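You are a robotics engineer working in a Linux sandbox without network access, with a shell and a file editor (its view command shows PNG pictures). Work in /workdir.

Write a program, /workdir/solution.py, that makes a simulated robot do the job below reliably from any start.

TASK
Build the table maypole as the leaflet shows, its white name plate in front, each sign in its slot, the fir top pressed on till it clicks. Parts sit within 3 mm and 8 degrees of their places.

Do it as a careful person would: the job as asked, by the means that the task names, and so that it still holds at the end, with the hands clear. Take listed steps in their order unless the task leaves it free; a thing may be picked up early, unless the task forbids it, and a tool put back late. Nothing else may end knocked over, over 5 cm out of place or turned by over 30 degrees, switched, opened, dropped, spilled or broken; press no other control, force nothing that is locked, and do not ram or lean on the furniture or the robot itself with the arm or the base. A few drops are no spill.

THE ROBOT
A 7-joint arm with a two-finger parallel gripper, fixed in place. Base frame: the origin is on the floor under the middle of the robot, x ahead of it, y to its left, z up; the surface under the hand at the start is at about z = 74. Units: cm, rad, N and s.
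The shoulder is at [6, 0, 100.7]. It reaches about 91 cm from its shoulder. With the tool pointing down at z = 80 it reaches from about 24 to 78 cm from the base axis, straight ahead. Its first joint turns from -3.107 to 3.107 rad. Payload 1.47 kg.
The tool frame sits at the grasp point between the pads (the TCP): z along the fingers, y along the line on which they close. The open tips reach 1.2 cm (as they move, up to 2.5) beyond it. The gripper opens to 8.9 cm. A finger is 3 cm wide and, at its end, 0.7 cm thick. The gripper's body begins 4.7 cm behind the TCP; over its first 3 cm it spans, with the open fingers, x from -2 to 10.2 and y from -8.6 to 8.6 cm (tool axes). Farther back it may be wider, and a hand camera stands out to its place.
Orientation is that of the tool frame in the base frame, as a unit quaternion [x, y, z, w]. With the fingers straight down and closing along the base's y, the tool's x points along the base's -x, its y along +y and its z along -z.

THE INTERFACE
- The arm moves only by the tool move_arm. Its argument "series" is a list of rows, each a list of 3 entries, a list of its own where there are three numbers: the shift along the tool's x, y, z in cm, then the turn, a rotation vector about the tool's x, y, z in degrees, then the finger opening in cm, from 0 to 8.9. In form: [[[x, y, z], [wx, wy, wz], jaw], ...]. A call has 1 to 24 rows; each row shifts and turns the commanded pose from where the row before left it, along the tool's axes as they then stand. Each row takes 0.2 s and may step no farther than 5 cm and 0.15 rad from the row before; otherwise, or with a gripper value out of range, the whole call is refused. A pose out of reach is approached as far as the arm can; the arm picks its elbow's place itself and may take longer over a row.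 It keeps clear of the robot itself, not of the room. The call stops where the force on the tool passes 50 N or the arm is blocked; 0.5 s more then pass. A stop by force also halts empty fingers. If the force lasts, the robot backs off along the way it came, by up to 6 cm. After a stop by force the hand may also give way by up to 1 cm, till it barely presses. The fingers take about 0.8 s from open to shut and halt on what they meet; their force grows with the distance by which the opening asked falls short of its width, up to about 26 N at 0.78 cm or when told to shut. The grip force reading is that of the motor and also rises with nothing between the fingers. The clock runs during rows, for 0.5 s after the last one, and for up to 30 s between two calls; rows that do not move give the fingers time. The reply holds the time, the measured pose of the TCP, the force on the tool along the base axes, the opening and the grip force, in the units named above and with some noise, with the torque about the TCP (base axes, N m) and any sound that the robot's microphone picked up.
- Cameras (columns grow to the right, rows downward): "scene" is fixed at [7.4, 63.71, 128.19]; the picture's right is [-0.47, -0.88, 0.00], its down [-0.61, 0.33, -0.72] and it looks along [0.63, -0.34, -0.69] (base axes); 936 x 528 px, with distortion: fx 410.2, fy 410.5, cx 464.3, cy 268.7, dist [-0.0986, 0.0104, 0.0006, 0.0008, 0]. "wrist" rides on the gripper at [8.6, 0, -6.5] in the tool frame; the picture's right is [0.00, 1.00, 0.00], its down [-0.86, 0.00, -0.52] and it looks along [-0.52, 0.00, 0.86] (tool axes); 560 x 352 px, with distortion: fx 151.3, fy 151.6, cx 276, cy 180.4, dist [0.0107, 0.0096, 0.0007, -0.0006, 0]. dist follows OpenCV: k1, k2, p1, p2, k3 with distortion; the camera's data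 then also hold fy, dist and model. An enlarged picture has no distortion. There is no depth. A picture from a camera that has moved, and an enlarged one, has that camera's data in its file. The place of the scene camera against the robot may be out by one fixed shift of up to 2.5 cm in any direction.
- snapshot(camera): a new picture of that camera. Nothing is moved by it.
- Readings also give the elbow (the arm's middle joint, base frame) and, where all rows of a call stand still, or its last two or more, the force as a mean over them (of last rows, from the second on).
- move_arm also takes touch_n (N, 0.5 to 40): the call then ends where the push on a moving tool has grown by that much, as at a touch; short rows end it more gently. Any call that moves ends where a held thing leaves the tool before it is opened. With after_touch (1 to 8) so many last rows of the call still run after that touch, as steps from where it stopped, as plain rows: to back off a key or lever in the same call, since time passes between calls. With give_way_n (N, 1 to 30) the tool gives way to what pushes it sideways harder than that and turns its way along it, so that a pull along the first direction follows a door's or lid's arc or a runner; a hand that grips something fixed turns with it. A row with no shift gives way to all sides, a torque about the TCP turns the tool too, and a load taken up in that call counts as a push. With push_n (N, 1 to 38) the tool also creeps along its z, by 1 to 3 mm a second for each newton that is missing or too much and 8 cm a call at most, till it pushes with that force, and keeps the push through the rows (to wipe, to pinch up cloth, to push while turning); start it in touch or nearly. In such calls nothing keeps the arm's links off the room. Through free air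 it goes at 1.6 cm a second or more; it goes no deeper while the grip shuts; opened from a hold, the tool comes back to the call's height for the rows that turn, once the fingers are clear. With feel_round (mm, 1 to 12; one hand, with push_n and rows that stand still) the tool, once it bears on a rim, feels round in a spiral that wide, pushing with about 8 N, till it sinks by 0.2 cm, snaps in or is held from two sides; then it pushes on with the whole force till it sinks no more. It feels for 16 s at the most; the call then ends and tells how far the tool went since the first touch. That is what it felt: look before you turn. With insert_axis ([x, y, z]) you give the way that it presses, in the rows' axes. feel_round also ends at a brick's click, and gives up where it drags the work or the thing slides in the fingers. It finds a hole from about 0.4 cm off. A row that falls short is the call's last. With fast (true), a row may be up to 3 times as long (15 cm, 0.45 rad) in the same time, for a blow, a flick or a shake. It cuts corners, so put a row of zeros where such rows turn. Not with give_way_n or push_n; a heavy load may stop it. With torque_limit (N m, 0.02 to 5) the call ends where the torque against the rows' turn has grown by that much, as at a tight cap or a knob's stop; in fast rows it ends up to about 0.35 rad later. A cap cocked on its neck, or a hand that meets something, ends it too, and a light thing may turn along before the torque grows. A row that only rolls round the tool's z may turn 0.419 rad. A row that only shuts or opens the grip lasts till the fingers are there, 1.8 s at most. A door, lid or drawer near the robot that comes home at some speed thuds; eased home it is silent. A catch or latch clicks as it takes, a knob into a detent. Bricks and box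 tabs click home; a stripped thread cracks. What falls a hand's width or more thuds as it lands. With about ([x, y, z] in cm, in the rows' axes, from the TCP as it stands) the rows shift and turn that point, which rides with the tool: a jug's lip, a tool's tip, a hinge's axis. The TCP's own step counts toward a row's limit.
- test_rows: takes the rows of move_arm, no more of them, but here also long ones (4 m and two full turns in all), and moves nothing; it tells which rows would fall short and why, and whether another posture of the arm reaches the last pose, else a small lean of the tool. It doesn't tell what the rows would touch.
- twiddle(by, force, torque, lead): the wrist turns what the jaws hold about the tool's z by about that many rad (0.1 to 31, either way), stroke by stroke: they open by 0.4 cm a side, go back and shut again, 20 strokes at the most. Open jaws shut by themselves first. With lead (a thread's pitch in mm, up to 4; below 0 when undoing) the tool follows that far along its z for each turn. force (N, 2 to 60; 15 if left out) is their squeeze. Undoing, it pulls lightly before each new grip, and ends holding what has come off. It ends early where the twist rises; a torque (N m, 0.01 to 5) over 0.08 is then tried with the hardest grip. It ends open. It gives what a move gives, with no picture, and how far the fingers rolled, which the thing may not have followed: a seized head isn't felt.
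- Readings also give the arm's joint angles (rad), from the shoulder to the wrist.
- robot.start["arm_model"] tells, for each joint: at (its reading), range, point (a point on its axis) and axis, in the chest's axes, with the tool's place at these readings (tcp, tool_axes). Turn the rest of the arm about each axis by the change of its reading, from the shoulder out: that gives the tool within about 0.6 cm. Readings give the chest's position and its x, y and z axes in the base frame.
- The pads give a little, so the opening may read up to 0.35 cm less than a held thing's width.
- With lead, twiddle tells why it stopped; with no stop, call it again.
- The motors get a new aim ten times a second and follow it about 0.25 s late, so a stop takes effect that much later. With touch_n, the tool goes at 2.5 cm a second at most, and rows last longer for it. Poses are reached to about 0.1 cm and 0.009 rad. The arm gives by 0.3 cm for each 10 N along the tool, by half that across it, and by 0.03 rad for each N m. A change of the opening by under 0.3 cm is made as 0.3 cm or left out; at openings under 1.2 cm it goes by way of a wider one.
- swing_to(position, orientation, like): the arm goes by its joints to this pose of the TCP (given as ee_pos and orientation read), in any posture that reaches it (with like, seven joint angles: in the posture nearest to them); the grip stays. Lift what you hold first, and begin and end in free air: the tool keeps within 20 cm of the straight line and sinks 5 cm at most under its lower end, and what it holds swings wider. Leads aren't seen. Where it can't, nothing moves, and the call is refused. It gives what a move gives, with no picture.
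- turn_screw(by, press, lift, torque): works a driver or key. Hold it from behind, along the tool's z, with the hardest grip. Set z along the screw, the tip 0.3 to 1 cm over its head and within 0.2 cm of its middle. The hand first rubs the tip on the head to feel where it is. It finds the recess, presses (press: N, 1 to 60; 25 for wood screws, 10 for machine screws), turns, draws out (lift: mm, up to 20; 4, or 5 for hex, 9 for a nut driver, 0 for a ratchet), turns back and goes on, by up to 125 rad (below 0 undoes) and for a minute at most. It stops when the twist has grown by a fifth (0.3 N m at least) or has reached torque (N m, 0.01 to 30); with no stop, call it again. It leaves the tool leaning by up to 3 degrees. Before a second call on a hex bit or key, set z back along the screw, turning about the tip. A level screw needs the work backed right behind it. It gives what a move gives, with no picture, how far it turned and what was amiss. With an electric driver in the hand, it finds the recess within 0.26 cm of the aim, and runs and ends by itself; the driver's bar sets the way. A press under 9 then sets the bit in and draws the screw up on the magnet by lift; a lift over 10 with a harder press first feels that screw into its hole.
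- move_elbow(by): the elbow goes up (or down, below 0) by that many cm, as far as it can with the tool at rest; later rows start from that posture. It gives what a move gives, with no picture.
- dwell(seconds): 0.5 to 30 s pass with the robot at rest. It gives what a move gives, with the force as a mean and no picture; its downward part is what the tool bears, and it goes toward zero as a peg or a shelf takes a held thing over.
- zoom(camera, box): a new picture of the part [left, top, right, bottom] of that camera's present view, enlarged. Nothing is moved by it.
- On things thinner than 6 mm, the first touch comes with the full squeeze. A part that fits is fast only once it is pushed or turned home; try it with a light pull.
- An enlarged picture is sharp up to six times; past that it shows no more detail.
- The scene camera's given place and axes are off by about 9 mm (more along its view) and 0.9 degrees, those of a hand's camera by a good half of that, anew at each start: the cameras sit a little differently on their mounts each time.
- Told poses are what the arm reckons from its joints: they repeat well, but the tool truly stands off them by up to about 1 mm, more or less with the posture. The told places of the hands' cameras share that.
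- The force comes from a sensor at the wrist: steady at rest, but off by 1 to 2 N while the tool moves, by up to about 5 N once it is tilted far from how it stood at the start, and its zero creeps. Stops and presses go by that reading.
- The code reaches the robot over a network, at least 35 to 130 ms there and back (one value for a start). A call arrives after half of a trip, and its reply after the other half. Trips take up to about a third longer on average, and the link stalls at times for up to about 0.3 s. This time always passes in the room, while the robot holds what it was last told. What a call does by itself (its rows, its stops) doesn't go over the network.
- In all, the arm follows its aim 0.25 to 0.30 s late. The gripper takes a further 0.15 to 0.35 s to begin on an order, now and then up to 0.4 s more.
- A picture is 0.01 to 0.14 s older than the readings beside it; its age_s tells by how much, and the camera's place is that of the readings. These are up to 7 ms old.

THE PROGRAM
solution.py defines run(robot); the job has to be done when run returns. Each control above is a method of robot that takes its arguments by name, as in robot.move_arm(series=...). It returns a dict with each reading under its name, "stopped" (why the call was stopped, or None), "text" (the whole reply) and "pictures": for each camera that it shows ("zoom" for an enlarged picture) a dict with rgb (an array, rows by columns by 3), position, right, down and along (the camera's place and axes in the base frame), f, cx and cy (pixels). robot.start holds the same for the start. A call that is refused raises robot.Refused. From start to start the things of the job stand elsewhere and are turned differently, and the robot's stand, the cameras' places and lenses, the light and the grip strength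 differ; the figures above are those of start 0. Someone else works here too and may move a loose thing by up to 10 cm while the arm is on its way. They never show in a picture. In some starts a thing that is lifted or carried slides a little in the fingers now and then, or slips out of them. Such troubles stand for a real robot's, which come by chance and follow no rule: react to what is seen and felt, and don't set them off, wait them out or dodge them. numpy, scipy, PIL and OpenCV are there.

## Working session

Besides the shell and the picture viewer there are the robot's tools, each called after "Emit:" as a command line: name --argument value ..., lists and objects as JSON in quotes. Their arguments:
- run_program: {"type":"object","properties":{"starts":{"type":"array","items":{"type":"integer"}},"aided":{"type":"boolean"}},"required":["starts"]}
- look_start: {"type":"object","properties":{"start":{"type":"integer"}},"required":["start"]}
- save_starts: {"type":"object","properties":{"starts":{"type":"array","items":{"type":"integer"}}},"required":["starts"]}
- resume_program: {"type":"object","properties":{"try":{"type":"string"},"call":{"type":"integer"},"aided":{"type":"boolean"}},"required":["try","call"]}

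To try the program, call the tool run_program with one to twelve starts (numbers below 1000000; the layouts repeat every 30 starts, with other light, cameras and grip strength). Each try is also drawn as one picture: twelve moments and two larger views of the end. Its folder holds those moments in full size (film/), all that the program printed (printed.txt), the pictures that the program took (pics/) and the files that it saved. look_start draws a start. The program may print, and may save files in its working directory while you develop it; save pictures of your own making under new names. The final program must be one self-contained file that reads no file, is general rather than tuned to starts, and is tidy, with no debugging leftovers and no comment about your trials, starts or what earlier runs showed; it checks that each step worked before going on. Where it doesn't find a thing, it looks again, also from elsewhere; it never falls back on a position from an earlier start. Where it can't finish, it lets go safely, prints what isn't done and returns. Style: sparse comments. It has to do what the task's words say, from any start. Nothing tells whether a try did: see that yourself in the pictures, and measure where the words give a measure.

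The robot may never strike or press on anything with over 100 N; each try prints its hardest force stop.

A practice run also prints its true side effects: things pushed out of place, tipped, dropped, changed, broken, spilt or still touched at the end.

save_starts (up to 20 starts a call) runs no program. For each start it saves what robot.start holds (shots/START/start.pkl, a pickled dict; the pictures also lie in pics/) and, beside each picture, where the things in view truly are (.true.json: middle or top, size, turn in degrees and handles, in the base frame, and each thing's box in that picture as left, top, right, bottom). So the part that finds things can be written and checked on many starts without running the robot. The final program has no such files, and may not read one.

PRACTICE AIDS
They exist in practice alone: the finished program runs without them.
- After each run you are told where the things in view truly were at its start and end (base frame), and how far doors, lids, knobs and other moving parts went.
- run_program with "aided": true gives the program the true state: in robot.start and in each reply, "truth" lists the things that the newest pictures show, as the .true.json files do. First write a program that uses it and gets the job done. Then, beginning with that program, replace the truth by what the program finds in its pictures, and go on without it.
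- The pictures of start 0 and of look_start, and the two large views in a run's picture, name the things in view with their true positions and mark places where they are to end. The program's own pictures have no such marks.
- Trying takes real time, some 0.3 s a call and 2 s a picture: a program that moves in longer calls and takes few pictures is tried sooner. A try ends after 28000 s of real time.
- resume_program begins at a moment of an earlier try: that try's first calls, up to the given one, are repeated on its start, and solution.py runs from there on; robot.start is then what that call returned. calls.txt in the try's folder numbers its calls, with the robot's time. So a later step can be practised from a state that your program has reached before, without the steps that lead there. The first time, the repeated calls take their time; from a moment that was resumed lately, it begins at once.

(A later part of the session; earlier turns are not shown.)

```bash
cd /workdir && cat src/e_motion.py src/f_plan.py
```

```text
# ---------------------------------------------------------------- moving

def hand_boxes(jaw):
    """Boxes round the hand, as middles and half sizes. All but the fingers have a margin."""
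    y, z = jaw / 2, tip_reach(jaw)
    finger = [(-1.1, 1.1, y, y + 0.85, z - 1, z), (-1.5, 1.5, y, y + 0.95, z - 2, z - 0.4),
              (-1.5, 1.5, y, y + 1.25, z - 2, z - 0.6), (-1.65, 1.65, y, y + 1.6, z - 6, z - 1.2),
              (-1.9, 1.9, y, y + 4.4, -9, z - 4.6)]
    body = [(-2.6, 2.6, -6, 6, -9, -4.5), (-4.6, 4.6, -6, 6, -17, -7.2), (6.2, 10.8, -2.2, 2.2, -9.5, -4.1),
            (3, 9, -1.5, 1.5, -14, -8), (-7.4, -3, -3.5, 3.5, -14, -8.2)]
    boxes = np.array(finger + [(a, b, -d, -c, e, f) for a, b, c, d, e, f in finger] + body).reshape(-1, 3, 2)
    return boxes.mean(2), (boxes[..., 1] - boxes[..., 0]) / 2


class Room:
    """Tells how clear of the things and the table the arm is, with that opening and that load."""

    def __init__(self, chain, table, things, bounds=None, jaw=OPEN, load=((0, 0, 0),)):
        self.chain, self.table, self.bounds, self.jaw, self.load = chain, table, bounds, jaw, load
        self.cloud = np.vstack([apply(T, shape.cloud) for shape, T in things] + [np.zeros((1, 3))])
        self.tree, self.tall = cKDTree(self.cloud), self.cloud[:, 2] > table + 6.5

    def hand_height(self, H, jaw):
        middles, halves = hand_boxes(jaw)
        return np.min(apply(H, middles)[:, 2] - halves @ np.abs(H[2, :3])) - self.table

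    def hand_gap(self, H, jaw, out=0 * UP, berth=0.0):
        """The hand's least gap at H and on its way out from there."""
        middles, halves = hand_boxes(jaw)
        low, high = (middles - halves).min(0) - 4, (middles + halves).max(0) + 4
        p, way, length = apply(inv(H), self.cloud), out @ H[:3, :3], np.linalg.norm(out)
        near = np.all((p > np.minimum(low, low + way)) & (p < np.maximum(high, high + way)), axis=1)
        p, spare, gap, way = p[near], berth * self.tall[near], 4.0, unit(way)
        for s in np.arange(0, length + 0.2, 0.4):
            gaps = (np.abs(p[:, None] - s * way - middles) - halves).max(2).min(1) - spare
            gap = gaps.min(initial=gap)
            if gap < 0:
                break
            p, spare = p[gaps < gap + length - s], spare[gaps < gap + length - s]
        return gap

    def roofs(self, points, out):
        """Whether something overhead would be hit by the points on that way out."""
        over = self.cloud[self.tall & (self.cloud[:, 2] > points[:, 2].max())]
        over = over[np.linalg.norm(over - points.mean(0), axis=1) < 22]
        shadows = [p[:, :2] - p[:, 2:] * out[:2] / out[2] for p in (over, points)]
        return cKDTree(shadows[0]).query(shadows[1])[0].min() < BERTH

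    def beyond(self, points):
        """How far the points lie outside the part of the table that the things stood on."""
        return (points[..., :2] @ self.bounds[:, :2].T + self.bounds[:, 2]).max(-1)

    def height(self, H):
        return min(self.hand_height(H, self.jaw), apply(H, self.load)[:, 2].min() - self.table)

    def link_gap(self, H, joints):
        line = np.vstack([spaced(joints[3], joints[4], 3), spaced(joints[4], joints[6], 3), joints[[4, 6]],
                          apply(H, [(0, 0, -19), (0, 0, -25)])])
        return min(self.tree.query(line, distance_upper_bound=11.0)[0].min(), line[:, 2].min() - self.table) - 7.0

    def gap(self, q):
        H, joints, _ = self.chain.forward(q)
        load_gap = self.tree.query(apply(H, self.load), distance_upper_bound=4.0)[0].min()
        stand_gap = self.chain.range(H[:3, 3]) - 22
        return min(self.hand_gap(H, self.jaw), self.link_gap(H, joints), self.height(H), load_gap, stand_gap)

    def route(self, start, goal, clear=2.5, cruise=9.5):
        """Joint positions between which straight moves lead from start to goal."""
        chain, ends, nodes = self.chain, np.array([start, goal]), [start, goal]
        for q, rise, inward in itertools.product((start, goal, (start + goal) / 2), (4, 9, 15, 24), (-9, 0, 8, 18)):
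            H = chain.forward(q)[0]
            nodes.append(chain.solve(pose(rise * UP - inward * unit((H[:3, 3] - chain.shoulder) * (1, 1, 0))) @ H, q))
        for t in DICE.random(30):
            q = start + t * (goal - start) + DICE.normal(size=7) * (0.3, 0.3, 0, 0.3, 0.2, 0.2, 0.5)
            nodes.append(q if chain.allows(q) else None)
        nodes = np.array([q for q in nodes if q is not None])
        slack = np.array([self.gap(start), self.gap(goal)]) - 0.25
        hands = np.array([chain.forward(q)[0] for q in ends])
        heights = np.array([self.height(H) for H in hands]) - 1.5

        def free(q):
            H = chain.forward(q)[0]
            floor = min(cruise, np.min(heights + 0.6 * np.linalg.norm(hands[:, :2, 3] - H[:2, 3], axis=1)))
            margin = min(clear, np.min(slack + 0.15 * np.linalg.norm((ends - q) * LEVERS, axis=1)))
            return self.height(H) > floor and self.gap(q) > margin
        nodes = nodes[[free(q) for q in nodes]]
        lengths = np.linalg.norm((nodes[:, None] - nodes) * LEVERS, axis=2) + 4
        if len(self.load) > 1:  # it is better carried over the table than over its edge
            lengths += 4 * np.maximum(self.beyond(np.array([chain.forward(q)[0][:3, 3] for q in nodes])) + 6, 0)
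        proven = set()
        while True:
            before = dijkstra(lengths, indices=1, return_predecessors=True)[1]
            if before[0] < 0:
                raise NoWay('no clear way for the arm')
            path = [0]
            while path[-1] != 1:
                path.append(before[path[-1]])
            for a, b in sorted(set(zip(path, path[1:])) - proven):
                steps = DICE.permutation(spaced(nodes[a] * LEVERS, nodes[b] * LEVERS, 1.5)) / LEVERS
                if not all(free(q) for q in steps):
                    lengths[a, b] = lengths[b, a] = 0
                    break
                proven.add((a, b))
            else:
                return nodes[path]


class Arm:
    """The robot's controls and its newest readings."""

    def __init__(self, robot):
        self.robot, self.chain = robot, Chain(robot.start)
        self.clicked = False
        self.read(robot.start)
        self.aim, self.jaw = self.hand, OPEN

    def read(self, reply):
        self.hand = pose(reply['ee_pos'], Rotation.from_quat(reply['orientation']).as_matrix())
        self.joints = np.array(reply['joint angles'])
        self.width = reply['grip_width']
        self.force = np.array(reply.get('mean force', reply['force']))
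        self.clicked |= any(sound in str(reply.get('heard')) for sound in ('snap', 'click'))
        self.reply = reply

    def call(self, control, **arguments):
        try:
            self.read(control(**arguments))
        except self.robot.Refused as refusal:
            self.aim = self.hand
            raise NoWay(str(refusal))

    def posture(self):
        return self.chain.solve(self.aim, self.joints, strict=False)

    def follow(self, poses, slack=1.5, **options):
        """Goes through the poses; tells whether it got to the end."""
        for k in range(0, len(poses), 24):
            rows = []
            for T in poses[k:k + 24]:
                step = inv(self.aim) @ T
                rows.append([step[:3, 3].tolist(), np.degrees(rotvec(step[:3, :3])).tolist(), float(self.jaw)])
                self.aim = T
            self.call(self.robot.move_arm, series=rows, **options)
            if self.reply['stopped'] or apart(self.hand, self.aim)[0] > slack:
                self.aim = self.hand
                return False
        return True

    def line(self, T, step=3.0, **options):
        distance, angle = apart(self.aim, T)
        n = int(max(distance / step, angle / 0.13)) + 1
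        return self.follow([blend(self.aim, T, (k + 1) / n) for k in range(n)], **options)

    def set_jaw(self, opening):
        self.jaw = min(opening, OPEN)
        self.follow([self.aim])

    def swing(self, T, q):
        self.call(self.robot.swing_to, position=T[:3, 3].tolist(), like=q.tolist(),
                  orientation=Rotation.from_matrix(T[:3, :3]).as_quat().tolist())
        self.aim = self.hand

    def travel(self, T, room):
        """Goes to T round all that is in the way; gently, if it carries something."""
        start, goal = self.posture(), self.chain.solve(T)
        if goal is None:
            goal = self.chain.solve(T, self.joints)
        if start is None or goal is None:
            raise NoWay('a pose is out of reach')
        path, pace = room.route(start, goal), 0.5 if len(room.load) > 1 else 1
        for a, b in zip(path, path[1:]):
            fine = [self.chain.forward(a + t * (b - a))[0] for t in np.linspace(0, 1, 21)]
            n = int(20 * max(max(d / 4.5, w / 0.135) for d, w in map(apart, fine, fine[1:])) / pace) + 1
            if not self.follow([self.chain.forward(a + (k + 1) / n * (b - a))[0] for k in range(n)]):
                raise Trouble('the arm was stopped on its way')
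            if abs(self.joints[2]) > 0.3 and room.gap(b) > 2.4:
                self.swing(self.aim, b)

    def settle(self, T, point):
        """Goes to T, and then trims the place of that point of the tool's frame."""
        self.line(T, step=1.0, touch_n=6)
        for _ in range(5):
            error = apply(T, point) - apply(self.hand, point)
            if np.linalg.norm(error * (1, 1, 0.4)) < 0.04 or np.linalg.norm(error) > 0.6:
                break
            self.line(pose(0.8 * error) @ self.aim)


# ---------------------------------------------------------------- planning grips

# tool is the tool's pose in the part's frame; out leads to where the hand comes from.
Grip = namedtuple('Grip', 'cost tool hold opening out', defaults=(OPEN, UP))


def finger_corners(H, jaw):
    corners = [(x, y, z) for x, z in ((1.5, -0.4), (1.1, 0), (-1.1, 0), (-1.5, -0.4)) for y in (0, 0.75)]
    return np.vstack([apply(H @ P, corners) for P in finger_poses(jaw)])


def finger_low(H, jaw):
    return finger_corners(H, jaw)[:, 2].min()


def grips(kind, T, bearing, final):
    """The ways to hold a part that lies at T, at that bearing from the robot; the plainest first."""
    found, upright = [], lean(T) < 0.35
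    tilts = np.radians(np.arange(-105, 106, 7.5) if final else np.arange(-180, 180, 7.5))
    for hold in (hold for hold in kind.holds if hold.final or not final):
        yaws = np.array(hold.yaws)
        if hold.round:
            yaws = bearing - heading(T[:3, 0]) + yaws if abs(T[2, 2]) > 0.94 else heading(T[2]) + np.array([0, HALF])
        floor = max(kind.shape.bottom(T) + 0.12, T[2, 3] + hold.floor if upright else 0)
        for yaw, tilt in itertools.product(yaws, tilts):
            H = T @ pose(hold.point) @ hold.side @ hand_pose(0, yaw, tilt)
            if H[2, 2] < -0.4:
                H = H @ shift(np.clip(1.6 * H[2, 0], -0.8, 0.8), 0, hold.depth - tip_reach(hold.width))
                lift = max(0, floor - finger_low(H, hold.width))
                cost = (2 if final else 0.5) * abs(tilt) + np.arccos(min(-H[2, 2], 1)) + hold.cost
                if lift * abs(H[2, 1]) < 0.35:
                    found.append(Grip(cost, inv(T) @ shift(z=lift) @ H, hold))
    return sorted(found, key=lambda grip: grip.cost)


def headroom(shape, T, H):
    """How far the hand has to rise from H to be clear of the part at T."""
    return max(shape.top(T) - finger_low(H, 2) + 3, 6)


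def ways_out(H, rise):
    """Straight up from H, or else back along the fingers."""
    return [rise * UP] + [-1.5 * rise * H[:3, 2]] * bool(H[2, 2] > -0.9)


def strain(room, H, out, width, openings, berth=BERTH):
    """How awkward it is to come to H and work the fingers there, and with which opening; or None."""
    q = room.chain.solve(H) if room.hand_height(H, width) > -0.15 and room.hand_gap(H, width) > 0 else None
    if q is None or room.chain.solve(pose(out) @ H, q) is None or room.link_gap(H, room.chain.forward(q)[1]) < 0:
        return None
    best, stretch = None, 2 * max(0.9 - q[3], 0) + 4 * max(0.35 - q[5], 0)
    for k, spare in enumerate(openings):
        opening = min(width + spare, OPEN)
        gap = room.hand_gap(H, opening, out, berth)
        cost = 0.4 * k + 1.5 * max(0.7 - gap, 0) + 0.05 * q[6] ** 2 + 0.1 * q[4] ** 2 + stretch
        if gap > 0.05 and finger_low(H, opening) > room.table and (best is None or cost < best[0]):
            best = cost, opening
        if best and gap > 0.7:
            break
    return best


def picks(room, kind, T, final):
    """The grips that the arm can take on a part at T; a scant one will do if it is not the final one."""
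    own, height = Room(room.chain, room.table, [(kind.shape, T)]), kind.shape.bottom(T) - room.table
    cloud, socketed = apply(T, kind.shape.cloud), height > 3 or lean(T) < 0.35 and kind in (*SIGNS, TIP)

    def variants(grip):
        for short, aside in [(0, 0)] if final else itertools.product((0, 0.4, 0.8), (0, 0.7, -0.7)):
            tool, width = grip.tool @ shift(aside, 0, -short), grip.hold.width
            (x, _, z), H = apply(inv(tool), grip.hold.point), T @ tool
            if abs(x) < 1.45 - abs(aside) / 2 and z < tip_reach(width) - 0.1 and own.hand_gap(H, width + 0.8) > 0:
                for k, out in enumerate(ways_out(H, headroom(kind.shape, T, H))[:1 if socketed else 2]):
                    effort = strain(room, H, out, width, (2.4, 1.4, 0.8), BERTH * (height < 6))
                    if effort and (height > 6 or not room.roofs(cloud, out)):
                        yield Grip(grip.cost + effort[0] + 2 * abs(aside) + 3 * short + k, tool, grip.hold, effort[1], out)
    for grip in grips(kind, T, room.chain.bearing(T[:3, 3]), final):
        yield from itertools.islice(variants(grip), 1)


def seating(room, step, goal, tool, width):
    """The cost of the best of the part's like poses at the goal, its turn, and the opening that lets go; or None."""
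    options, folds = [], step.kind.folds
    for k in range(folds):
        T = goal @ turn(z=k * FULL / folds)
        rise = max(step.depth + 4, headroom(step.kind.shape, T, T @ tool))
        effort = strain(room, T @ tool, rise * UP, width, (1.4, 0.4), 0)
        if effort:
            line_of_sight = spaced(T[:3, 3] + step.depth * UP, apply(T @ tool, CAMERA), 0.5)[4:]
            flaws = 0.8 * (k > 0) + 3 * (room.tree.query(line_of_sight)[0].min() < 0.6) if step.kind in SIGNS else 0
            options.append((effort[0] + flaws, turn(z=k * FULL / folds), effort[1]))
    return min(options, key=lambda option: option[0], default=None)


def direct_grip(room, seat_room, step, T, goal, choices=16):
    """A grip that takes the part from T straight to its seat, or None."""
    options = []
    for grip in picks(room, step.kind, T, final=True):
        seat = seating(seat_room, step, goal, grip.tool, grip.hold.width)
        if seat:
            options.append(grip._replace(cost=grip.cost + seat[0]))
            if len(options) >= choices:
                break
    return min(options, key=lambda grip: grip.cost, default=None)


def layings(kind, T, spots):
    """Poses in which the part, now at T, could be put down; a flat one may be left to tip the rest of the way."""
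    if kind.folds == 2:
        normal = T[:3, 1 if kind in SIGNS else 2]
        tips = sorted((unit(np.cross(face, UP)) * np.arccos(np.clip(face[2], -1, 1)) for face in (normal, -normal)
                       if face[2] > -0.8), key=np.linalg.norm)
        rests = [turn(*share * tip) @ T for share in (1, 0.75, 0.55) for tip in tips if share == 1 or tip @ tip > 0.1]
    else:
        tilted = [turn(y=a) @ turn(z=b) for a in (0.45, 0.8, lean(kind.rests[-1])) for b in all_round(8)]
        rests = [turn()] + (tilted * (kind in WREATHS) + [kind.levelled(T)]) * bool(lean(T) > 0.6)
    for rest, spot, k in itertools.product(rests, spots, (0, 1, -1, 2, -2, 3, -3, 4, -4, 5, -5, 6)):
        yield pose(spot) @ kind.grounded(turn(z=(k + DICE.uniform(-0.4, 0.4)) * FULL / 12) @ rest)


def can_lay(room, kind, T, tool, width):
    if T[2, :3] @ tool[:3, 2] > -0.25:
        return False
    fall = max(room.table + 0.05 - finger_low(T @ tool, width + 0.6), 0)
    H = shift(z=fall) @ T @ tool
    return fall < (1 if kind in SIGNS else 0.25) and strain(room, H, headroom(kind.shape, T, H) * UP, width, (0.6,))


def openness(room, shape, T, others, way):
    """How well the part would lie after each cm that it can slide that way from T."""
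    cloud, middle, merits = apply(T, shape.cloud), apply(T, shape.middle), []
    plan, tall = cKDTree(room.cloud[:, :2]), cKDTree(room.cloud[room.tall, :2])
    for move in np.outer(np.arange(10), way):
        if overlap(shape, pose(move + 0.2 * UP) @ T, others) > overlap(shape, T, others) + 0.02:
            break
        space, end = np.minimum(plan.query((cloud + move)[:, :2])[0], 4), middle + move
        remote = max(abs(room.chain.range(end) - 48), 14) + 4 * max(room.beyond(end), -3)
        merits.append(space.min() + space.mean() + min(tall.query(end[:2])[0], 8) - remote / 2 - 0.1 * len(merits))
    return merits


def slides(room, shape, T, others, drag):
    """How the shut fingers could push the part into the open, or drag it by its top: pose, move and way out."""
    cloud, middle, own, plans = apply(T, shape.cloud), apply(T, shape.middle), Room(room.chain, 0, [(shape, T)]), []
    hands = []  # with their lowest point at the origin
    for tilt in np.linspace(0, 1.1, 500):
        H = hand_pose(0, FULL * DICE.random(), tilt) @ turn(z=DICE.choice(all_round(8)))
        corners = finger_corners(H, 0)
        H = pose(-corners[corners[:, 2] < corners[:, 2].min() + 0.05].mean(0)) @ H
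        if room.hand_height(pose(middle) @ H, 0) > 0 and room.chain.solve(pose(middle) @ H) is not None:
            hands.append((tilt, H))
    for way in apply(turn(z=DICE.random()), circle(1, 0, 16)):
        merits, longest = openness(room, shape, T, others, way), 1
        spot = cloud[np.linalg.norm((cloud - middle - 0.9 * way)[:, :2], axis=1) < 0.6]
        for tilt, H in hands:
            if drag:
                H = pose(np.r_[spot[:, :2].mean(0), spot[:, 2].max()]) @ H
            else:
                H = pose(np.r_[middle[:2], shape.bottom(T) + 0.2 + DICE.random() ** 2 * (np.ptp(cloud[:, 2]) - 0.6)]) @ H
                while own.hand_gap(H, 0) < 0.15:
                    H = pose(-0.4 * way) @ H
            clear = (room.hand_gap(pose(k * way) @ H, 0, berth=BERTH) > 0.05 for k in range(len(merits)))
            length = len(list(itertools.takewhile(bool, clear))) - 1
            if length > longest:
                best = 2 + np.argmax(merits[2:length + 1])
                for out in ways_out(H, 7):
                    if (drag or own.hand_gap(H, 0, out) > 0) and all(
                            strain(room, pose(k * way) @ H, out, 0, (0,)) for k in (0, best)):
                        plans.append((merits[best] - tilt + DICE.random(), H, best * way, out))
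                        longest = length
                        break
            if longest >= len(merits) - 1:
                break
    return [plan[1:] for plan in sorted(plans, key=lambda plan: -plan[0])]


def viewpoints(room, hand, kind, T, others, beside=None):
    """Poses of the hand from which the camera sees the thing well, and from another side than beside."""
    shape, options = kind.shape, []
    target, distance = apply(T, shape.middle), max(18.0, 2.5 * shape.radius)
    points = apply(T, shape.points[:30] + 0.1 * shape.normals[:30])
    near = [(s, inv(P)) for s, P in others if np.linalg.norm(apply(P, s.middle) - target) < s.radius + distance]
    for slant, around in itertools.product((0.42, 0.75), all_round(12)):
        way = apply(turn(z=around) @ turn(y=slant), UP)
        alike = 0 if beside is None else way @ unit(beside - target)
        if alike > 0.95:
            continue
        eye = target + distance * way
        hidden = np.any([s.hides(apply(B, eye), apply(B, points)) for s, B in near], axis=0).mean()
        endwise = 0 if kind.round else abs(way @ T[:3, 0])
        flaws = 6 * hidden + slant + 3 * endwise + 10 * max(alike - 0.7, 0)
        bearing = room.chain.bearing(eye)
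        for side, pitch, back in itertools.product((azimuth(hand), bearing, bearing + 1.3, bearing - 1.3),
                                                   (0.05, 0.33), (0, 5, 11)):
            outward = way @ (np.cos(side), np.sin(side), 0)
            H = hand_pose(eye + back * way, side, pitch - np.arctan2(outward, way[2])) @ pose(-CAMERA)
            far, angle = apart(hand, H)
            options.append((flaws + far / 40 + 0.7 * angle + back / 8 + 0.2 * abs(wrap(side - bearing)), H))
    for _, H in sorted(options, key=lambda option: option[0]):
        q = room.chain.solve(H) if room.height(H) > 7 and room.hand_gap(H, room.jaw) > 3 else None
        if q is not None and room.gap(q) > 3:
            yield H
```

```bash
cd /workdir && cat src/g_job.py src/h_hand.py
```

```text
# ---------------------------------------------------------------- keeping track of the things

Sweep = namedtuple('Sweep', 'views centre reach')


class Bench:
    """Knows where the things are, and looks for them with the arm."""

    def __init__(self, robot):
        self.arm = Arm(robot)
        self.eyes = Eyes(robot, self.arm)
        self.table, self.bounds = TABLE, None
        kinds = [FOOT, LEAFLET, HOLDER, *SIGNS, BOARD, TIP, SECTION, SECTION, LONG_ARM, SHORT_ARM, LARGE_WREATH,
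                 SMALL_WREATH, FIR_TOP]
        self.things = [Thing(kind) for kind in kinds]
        self.foot, self.leaflet, self.holder = self.things[:3]
        self.board = self.things[kinds.index(BOARD)]
        self.built = [self.foot]
        self.held = self.hold = self.in_hand = None
        self.way_out = UP

    def known(self, *but):
        return [(t.shape, t.pose) for t in self.things if t.pose is not None and t is not self.held and t not in but]

    def loose(self):
        return [thing for thing in self.things[2:] if thing not in self.built and thing is not self.held]

    def room(self, *but, also=()):
        load = apply(self.in_hand, self.held.shape.cloud) if self.held else np.zeros((1, 3))
        return Room(self.arm.chain, self.table, self.known(*but) + list(also), self.bounds, self.arm.width, load)

    def below(self, point):
        return np.r_[point[:2], self.table]

    def go(self, H):
        self.arm.travel(H, self.room())

    def go_first(self, poses):
        """Goes to the first of the poses that the arm can get to; tells whether there was one."""
        room = self.room()
        for H in poses:
            q = self.arm.chain.solve(H)
            if q is not None and room.gap(q) > 1.5:
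                try:
                    self.arm.travel(H, room)
                    return True
                except NoWay:
                    pass
        return False

    def sweep(self, spots, height, reach):
        """Views of the table round each spot: from as nearly above as the arm gets, and from the next spot."""
        views = []
        for spot, last in zip(spots, np.roll(spots, 1, axis=0)):
            side = self.arm.chain.bearing(spot)
            if self.go_first(hand_pose(spot, side, slant) @ shift(z=-height - extra) @ turn(y=0.3) @ pose(-CAMERA)
                             for extra in (0, 8) for slant in (0, 0.15, -0.15, 0.3, -0.3, 0.45, -0.45, 0.6, 0.75)):
                views += [self.shoot(point, 20) for point in (spot, last) if self.eyes.covers(point)]
        return Sweep(views, np.mean(spots, axis=0), reach)

    def overview(self, bearing):
        views = []
        for radius, height, tilt in ((38, 46, 0.5), (50, 42, 0.35)):
            p = self.arm.chain.shoulder * (1, 1, 0) + apply(turn(z=bearing), (radius, 0, self.table + height))
            H = hand_pose(p, bearing, tilt)
            self.arm.swing(H, self.arm.chain.solve(H))
            views.append(self.eyes.shoot(p, 100))
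        return views

    def find_foot(self):
        """Finds the foot and the leaflet from high up."""
        arm = self.arm
        arm.line(shift(z=max(0.0, self.table + 38 - arm.hand[2, 3])) @ arm.hand)
        first = arm.chain.bearing(arm.hand[:3, 3])
        for bearing in np.clip(first + np.array([0, 0.8, -0.8, 1.6, -1.6]), -1.8, 1.8):
            views = self.overview(bearing)
            found = sightings(FOOT, views, (), colour_spots(FOOT, views, (), self.below(arm.hand[:3, 3]), 70)[:6])
            note('foot', np.array([a for a, _ in found]))  #DEV
            if found and found[0][0] > 0.55:
                foot = found[0][1]
                views += self.overview(arm.chain.bearing(foot[:3, 3]))
                foot = sightings(FOOT, views[2:], (), [self.below(foot[:3, 3])])[0][1]
                score, leaflet = find_leaflet(views, foot)
                note('leaflet', score)  #DEV
                if score > 0.45:
                    self.foot.pose, self.leaflet.pose = foot, leaflet
                    return views[2:]
        raise Trouble('the foot and the leaflet are not to be seen')

    def calibrate(self, overviews):
        """Measures the camera's mount and the foot; tells whether all views of the foot agree."""
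        target = apply(self.foot.pose, (0, 0, 2.4))
        side, views = self.arm.chain.bearing(target), []
        for roll, tilt, back in ((0, 0.1, 24), (0, 0.45, 12), (0, -0.3, 12), (1.4, -0.4, 12), (1.7, 0.1, 12),
                                 (-1.4, -0.4, 12), (-1.7, 0.1, 12)):
            if self.go_first(hand_pose(target, side + roll, share * tilt) @ shift(-5, 0, -back - extra)
                             for share, extra in ((1, 0), (0.6, 3), (0.3, 8), (0, 14))):
                views.append(self.eyes.shoot(target, 8.5))
        self.foot.pose = self.eyes.calibrate(overviews + views, FOOT.levelled(self.foot.pose))
        note('views', np.array([agreement(FOOT.shape, self.foot.pose, [view]) for view in overviews + views]))  #DEV
        if any(agreement(FOOT.shape, self.foot.pose, [view]) < 0.55 for view in overviews + views):
            self.eyes.mount = self.eyes.told
            return False
        self.table = self.foot.pose[2, 3]
        self.leaflet.pose = fit_resting(LEAFLET, self.leaflet.pose, overviews, (), rise=0.5, reaches=(1.5, 1, 0.5))
        return True

    def survey(self, offset=0.0):
        """Views of the whole work area."""
        spots = [(-14, 16), (-40, 16), (-40, -5), (-14, -5), (14, -5), (40, -5), (40, 16), (14, 16)]
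        return self.sweep(apply(self.foot.pose, [(x + offset, y - offset / 2, 0) for x, y in spots]), 42, 62)

    def look_round(self, point, height=36):
        """Views of the table round the point."""
        T = pose(self.below(point)) @ turn(z=self.arm.chain.bearing(point))
        return self.sweep(apply(T, [(5, 10, 0), (-9, 0, 0), (5, -10, 0)]), height, 24)

    def candidates(self, thing, sweep, known, guesses=()):
        """The places in which the sweep seems to show the thing, with their scores, the likeliest first."""
        kind, found, distinct = thing.kind, [], []
        rack, places = (self.holder, HOLDER_SLOTS) if kind in SIGNS else (self.board, BOARD_PEGS * (kind is TIP))
        if rack.pose is not None:
            found = sightings(kind, sweep.views, known, (), [rack.pose @ place for place in places])
            found = [(score + 0.35 * (kind in SIGNS and not thing.handled), T) for score, T in found]
        if not found or found[0][0] < 0.6 or thing.hint is not None:
            spots = colour_spots(kind, sweep.views, known, sweep.centre, sweep.reach)
            spots = [spot for spot in spots if 27 < self.arm.chain.range(spot) < 100 - kind.shape.radius]
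            found += sightings(kind, sweep.views, known, spots[:8], guesses)
        if kind is HOLDER:
            signs = [other.shape for other in self.things if other.kind in SIGNS and not other.handled]
            found = [(score * stocked(T, signs, sweep.views), T) for score, T in found]
        for score, T in sorted(found, key=lambda item: -item[0]):
            if score > 0.4 and all(apart(T, other)[0] > 1.5 for _, other in distinct):
                distinct.append((score, self.facing(T, HALF) if kind is HOLDER else T))
        note('  candidates', kind.name, *['%.2f %s' % (a, np.round(apply(T, kind.shape.middle), 1)) for a, T in distinct[:3]])  #DEV
        return distinct

    def review(self, sweep, things):
        """Looks in the sweep for those of the things that are missing, or may not be where they were."""
        former = {}
        for thing in things:
            if thing.pose is not None and np.linalg.norm(thing.middle - sweep.centre) < sweep.reach:
                found = sightings(thing.kind, sweep.views, self.known(thing), (), [thing.pose])
                former[thing] = found[0][0] if found else 0.0, thing.pose
        for thing, (score, _) in former.items():
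            if score < (0.75 if thing is self.holder else 0.5):
                thing.pose = None
        for thing in things:
            if thing.pose is None:
                found = self.candidates(thing, sweep, self.known())
                if thing in former:
                    found.append((max(former[thing][0] + 0.1, 0.55), former[thing][1]))
                thing.pose = max(found, key=lambda item: item[0], default=(0, None))[1]

    def take_stock(self):
        if not any(self.calibrate(self.find_foot()) for _ in range(3)):
            raise Trouble('the views of the foot do not agree')
        for offset in (0, 8):
            missing = [thing for thing in self.things if thing.pose is None]
            if missing:
                self.review(self.survey(offset), missing)
        self.bounds = ConvexHull(np.vstack([apply(T, shape.corners)[:, :2] for shape, T in self.known()])).equations

    def bears(self, thing, shape, T):
        """Whether the thing lies right under the shape at T."""
        points = apply(T, shape.cloud)
        under = points[points[:, 2] < points[:, 2].min() + 0.3] - 0.4 * UP
        return thing.pose is not None and thing.shape.solids[0].distance(apply(inv(thing.pose), under)).min() < 0

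    def ground(self, thing, T):
        """The height of what the thing would rest on at T."""
        if thing.kind in SIGNS and lean(T) < 0.35:
            return self.table + HOLDER_SLOTS[0][2, 3]
        return max([self.table] + [self.table + other.shape.solids[0].high[0, 2] for other in self.loose()
                                   if other.kind in SLABS and other is not thing and self.bears(other, thing.shape, T)])

    def keyed(self, kind, T):
        """The pose squared up with the board, if it is that of the tip on the board's square peg."""
        for peg in BOARD_PEGS * (kind is TIP and self.board.pose is not None):
            distance, angle = apart(self.board.pose @ peg, T)
            if distance < 0.8 and angle < QUARTER / 2:
                return T @ turn(z=wrap(heading((self.board.pose @ peg)[:3, 0]) - heading(T[:3, 0])))
        return T

    def inspect(self, thing):
        """Measures a thing from two sides; tells whether it is there."""
        kind, others, views = thing.kind, self.known(thing), []
        for _ in range(2):
            beside = views[0].camera[:3, 3] if views else None
            poses = viewpoints(self.room(), self.arm.aim, kind, thing.pose, others, beside)
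            if self.go_first(itertools.islice(poses, 8)):
                views.append(self.shoot(thing.middle, thing.shape.radius + 2))
        if not views:
            return False
        score, T = fit_closely(kind, thing.pose, views, others)
        if score < 0.45 or likeness(kind, T, views[-1:], others) < 0.25:
            report('NOT THERE', thing, score)  #DEV
            return False
        thing.pose, level = T, fit_resting(kind, kind.levelled(T), views, others, 0.001, 0.3, FINE)
        if likeness(kind, level, views, others) > score - (0.12 if apart(level, T)[1] < 0.06 else 0.04):
            ray = sum(unit(view.camera[:3, 3] - thing.middle) for view in views)
            drop = self.ground(thing, level) - kind.shape.bottom(level)
            thing.pose = self.keyed(kind, pose(drop * ray / ray[2]) @ level if abs(drop) < 0.6 else level)
        report('inspect', thing, score, '%.2f' % likeness(kind, level, views, others), 'free', delta(pose(thing.middle), thing.pose, T))  #DEV
        return True

    def locate(self, thing, guesses=()):
        """Makes sure of a loose thing's place, and looks ever farther afield if it is not there."""
        if thing.pose is not None:
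            if self.inspect(thing):
                return
            thing.lose()
        for offset in [None] * (thing.hint is not None) + [-4, 6]:
            sweep = self.look_round(thing.hint) if offset is None else self.survey(offset)
            self.review(sweep, [other for other in self.loose() if other is not thing])
            for _, T in self.candidates(thing, sweep, self.known(), guesses)[:3]:
                thing.pose = T
                if self.inspect(thing):
                    return
                thing.pose = None
        raise Lost('the %s is nowhere to be seen' % thing.kind.name)

    def locate_maypole(self):
        """Follows the foot, with all that stands on it, if it has been moved."""
        def carry(before):
            for thing in self.built[1:]:
                thing.pose = self.foot.pose @ inv(before) @ thing.pose
        before = self.foot.pose
        found = self.candidates(self.foot, self.look_round(self.foot.middle, 52), self.known(*self.built), [before])
        if found and apart(found[0][1], before)[0] > 0.3:
            self.foot.pose = found[0][1]
            carry(before)
            self.inspect(self.foot)
            carry(found[0][1])

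    def facing(self, T, period):
        """The like pose that is turned as the foot is."""
        return T @ turn(z=period * np.round((heading(self.foot.pose[:3, 0]) - heading(T[:3, 0])) / period))

    def skew(self, T):
        """How far a part at T has to be turned to line up with the foot."""
        return wrap(heading(self.foot.pose[:3, 0]) - heading(T[:3, 0]), QUARTER)

    def shoot(self, point, radius):
        """A view of something other than the held part."""
        view = self.eyes.shoot(point, radius)
        view.load = (self.held.shape, self.in_hand) if self.held else None
        return view


# ---------------------------------------------------------------- handling the parts

class Handler(Bench):
    """Takes parts up and puts them down."""

    def check_hold(self):
        if abs(self.arm.width - self.hold.width) > 0.4:
            raise Trouble('the %s is not in the fingers as it should be' % self.held.kind.name)

    def back_off(self):
        """Goes out the way it came in, till the hand and its load are clear of everything."""
        arm, room, way = self.arm, self.room(), self.way_out
        self.way_out = UP
        for _ in range(3):
            length, q = 0.0, arm.posture()
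            while q is not None and length < (18 if way[2] > 0.95 else 9) and room.gap(q) < 2.8:
                q = arm.chain.solve(pose((length + 1) * way) @ arm.aim, q, strict=False)
                length += q is not None
            if length == 0 or arm.line(pose(length * way) @ arm.aim, step=0.5, touch_n=15):
                return

    def grasp(self, part, grip):
        """Closes the fingers on the part, with a look from above it and another just before."""
        arm, kind, shape = self.arm, part.kind, part.shape
        arm.set_jaw(grip.opening)
        self.go(pose(grip.out) @ part.pose @ grip.tool)
        self.way_out = unit(grip.out)
        others, views, before = self.known(part), [], part.pose
        for least in (0.4, 0.25):
            views.append(self.shoot(part.middle, min(shape.radius, 6) + 1))
            T = refine(shape, part.pose, views, [0.1, 0.1, 0.005, 0.001, 0.001, 0.02 * (kind not in POLES)], others,
                       FINE[1:], before)
            report('take', part, agreement(shape, T, views[-1:], others), delta(pose(part.middle), part.pose, T))  #DEV
            if agreement(shape, T, views[-1:], others) < least and surface(shape, T, views[-1], others)[2] > 0.3:
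                raise Trouble('the %s is no longer where it was' % kind.name)
            part.pose = T
            arm.settle(T @ grip.tool, 1.5 * UP)
            if apart(arm.hand, T @ grip.tool)[0] > 0.4:
                raise Trouble('the fingers met something at the %s' % kind.name)
        arm.set_jaw(0)
        if abs(arm.width - grip.hold.width) > 0.4:
            arm.set_jaw(grip.opening)
            raise Trouble('the fingers missed the %s' % kind.name)
        self.held, self.hold, self.in_hand = part, grip.hold, inv(arm.hand) @ part.pose
        self.in_hand[1, 3] -= apply(self.in_hand, grip.hold.point)[1]
        part.handled = True

    def take(self, part, grip):
        self.grasp(part, grip)
        self.back_off()
        self.check_hold()

    def look_in_hand(self):
        """Measures how the part sits in the fingers; tells whether it has slid."""
        self.check_hold()
        kind, shape = self.held.kind, self.held.shape
        view = self.eyes.shoot(apply(self.arm.hand @ self.in_hand, shape.middle), min(shape.radius, 7) + 1)
        T = view.hand @ self.in_hand
        pads = view.hand @ pose(apply(self.in_hand, self.hold.point))
        frame = inv(T) @ pads @ turn(y=np.arctan2(-pads[2, 0], -pads[2, 2]))
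        spin = 0.01 * (kind.folds == 2)

        def fit(P, bonus, spread=(0.02, 0.05, 0.06, 0.002, 0.005, spin), reaches=FINE[2:]):
            P = refine(shape, P, [view], spread, reaches=reaches, frame=P @ frame)
            return agreement(shape, P, [view]) + bonus, P
        downwards = np.outer(np.arange(-0.8, 1.6, 0.05), (T @ frame)[:3, 2])
        fits = [fit(T, 0), fit(search(shape, [T], downwards, [view], 0.1)[0][1], -0.04)]
        if self.hold.width > 0.8:  # a sign that is held by its faces shows only its edge
            axis = np.arange(-1.5, 1.6, 0.15)
            poses = [pads @ turn(y=a) @ inv(pads) @ T for a in np.arange(-0.7, 0.71, 0.07)]
            rough = search(shape, poses, grid(axis, [0], axis) @ pads[:3, :3].T, [view], 0.15)
            fits += [fit(P, -0.09, (0.3, 0.05, 0.3, 0.005, 0.1, 3 * spin), FINE) for _, P in fits + rough[:3]]
        score, best = max(fits, key=lambda item: item[0] - 0.15 * apart(T, item[1])[1])
        self.in_hand = inv(view.hand) @ best
        self.held.pose = best  #DEV
        distance, angle = apart(T @ frame, best @ frame)
        report('in hand', self.held, score, 'SLID' * int(distance > 0.2 or angle > 0.05), np.array([a for a, _ in fits[:3]]), delta(pads, T, best))  #DEV
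        if score < 0.3:
            raise BadGrip('the %s is not to be made out in the fingers' % kind.name)
        return distance > 0.2 or angle > 0.05

    def let_go(self, opening, back=0.0):
        arm, part = self.arm, self.held
        self.check_hold()
        part.pose = arm.hand @ self.in_hand
        arm.set_jaw(opening)
        self.held = None
        if back:
            arm.line(arm.aim @ shift(z=-back), step=0.3, touch_n=8)
        self.back_off()

    def lay(self, T, height=4.0):
        """Puts the held part down at T."""
        arm, part = self.arm, self.held
        tips_over = apart(part.kind.levelled(T), T)[1] > 0.1
        self.go(shift(z=height) @ T @ inv(self.in_hand))
        arm.line(shift(z=-height - 0.6) @ arm.aim, step=0.2, touch_n=3)
        arm.line(shift(z=0.1) @ arm.aim)
        self.let_go(arm.width + 0.6, back=1.6)
        if tips_over:
            part.lose()

    def slide(self, part):
        """Pushes or drags a part that the fingers cannot get round into the open."""
        arm, drag = self.arm, part.kind in SIGNS and abs(part.pose[2, 1]) > 0.9
        for H, move, out in slides(self.room(part), part.shape, part.pose, self.known(part), drag):
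            arm.set_jaw(0)
            if self.go_first([pose(out) @ H]):
                break
        else:
            raise Trouble('the hand cannot get at the %s' % part.kind.name)
        note('  DRAG' if drag else '  SHOVE', H[:3, 3], move, H[:3, 2], out)  #DEV
        self.way_out, part.handled = unit(out), True
        if arm.line(shift(z=0.4 * drag) @ H, step=0.5, touch_n=4):
            strokes = int(np.linalg.norm(move) / 1.5) if drag else 1
            for _ in range(strokes):
                if drag and arm.line(shift(z=-1.1) @ arm.aim, step=0.1, touch_n=2.5):
                    break
                arm.line(pose(move / strokes - 0.15 * drag * UP) @ arm.aim, step=0.3, touch_n=4 + 4 * drag)
                arm.line(pose(0.4 * UP if drag else -0.6 * unit(move)) @ arm.aim)
            part.pose = pose((arm.hand - H)[:3, 3]) @ part.pose
        note('  slid', (arm.hand - H)[:3, 3])  #DEV
        self.back_off()
        part.lose()

    def free_spots(self, part):
        """Free places on the table between the things, off the maypole's site and within easy reach."""
        room, site = self.room(part), apply(self.foot.pose, grid(np.arange(-13, 14), (-4, 0, 4), [0]))
        spots = apply(self.foot.pose, grid(np.arange(-44, 45, 2), np.arange(-20, 31, 2), [0]))
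        space = cKDTree(np.vstack([room.cloud, site])[:, :2]).query(spots[:, :2])[0] - part.shape.radius
        inside = room.beyond(spots) < -3
        cost = np.abs(self.arm.chain.range(spots) - 50) / 4 - np.minimum(space, 9)
        chosen = []
        for k in np.argsort(cost):
            if inside[k] and space[k] > 1 and all(np.linalg.norm(spots[k] - spot) > 8 for spot in chosen):
                chosen.append(spots[k])
        return chosen[:5]

    def move_over(self, part, suits=lambda T: True):
        """Lays the part down anew in a free place: in a pose that suits, or else in one that leads to such a pose."""
        room, kind, spots = self.room(part), part.kind, self.free_spots(part)

        def moves(T, places, test):
            usable = sorted(itertools.islice(picks(room, kind, T, final=False), 120), key=lambda grip: grip.cost)
            for P in layings(kind, T, places):
                grip = next((grip for grip in usable if can_lay(room, kind, P, grip.tool, grip.hold.width)), None)
                if grip and test(pose(self.below(apply(P, kind.shape.middle))) @ kind.grounded(kind.levelled(P))):
                    yield grip, P
        detours = moves(part.pose, spots[:1], lambda T: any(moves(T, spots[:1], suits)))
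        for grip, T in itertools.chain(moves(part.pose, spots, suits), detours):
            note('  RELAY', T[:3, 3], lean(T), grip.hold.width, grip.out)  #DEV
            self.take(part, grip)
            self.look_in_hand()
            return self.lay(T)
        self.slide(part)

    def set_aside(self):
        """Puts the held part down in a free place: as it would lie best, or else as it hangs in the fingers."""
        part, room, spots = self.held, self.room(), self.free_spots(self.held)
        self.hold = self.hold._replace(width=self.arm.width)
        proper = (T for T in layings(part.kind, self.arm.hand @ self.in_hand, spots)
                  if can_lay(room, part.kind, T, inv(self.in_hand), self.hold.width))
        plain = (pose(spot) @ part.kind.grounded(hand_pose(0, self.arm.chain.bearing(spot)) @ self.in_hand)
                 for spot in spots)
        for T in itertools.chain(itertools.islice(proper, 5), plain):
            if self.go_first([shift(z=7) @ T @ inv(self.in_hand)]):
                note('  ASIDE', T[:3, 3], lean(T))  #DEV
                return self.lay(T, 7.0)
        raise Trouble('there is no place to put the %s down' % part.kind.name)

    def recover(self, keep):
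        """Gets the hand clear after a mishap; it keeps that part if it still has it well."""
        arm = self.arm
        if self.held:
            arm.follow([arm.aim] * 4)
            if arm.width < 0.2:
                self.held.pose = arm.hand @ self.in_hand
                self.held.lose()
                self.held = None
        self.back_off()
        if self.held and (self.held is not keep or abs(arm.width - self.hold.width) > 0.4):
            self.set_aside()
```

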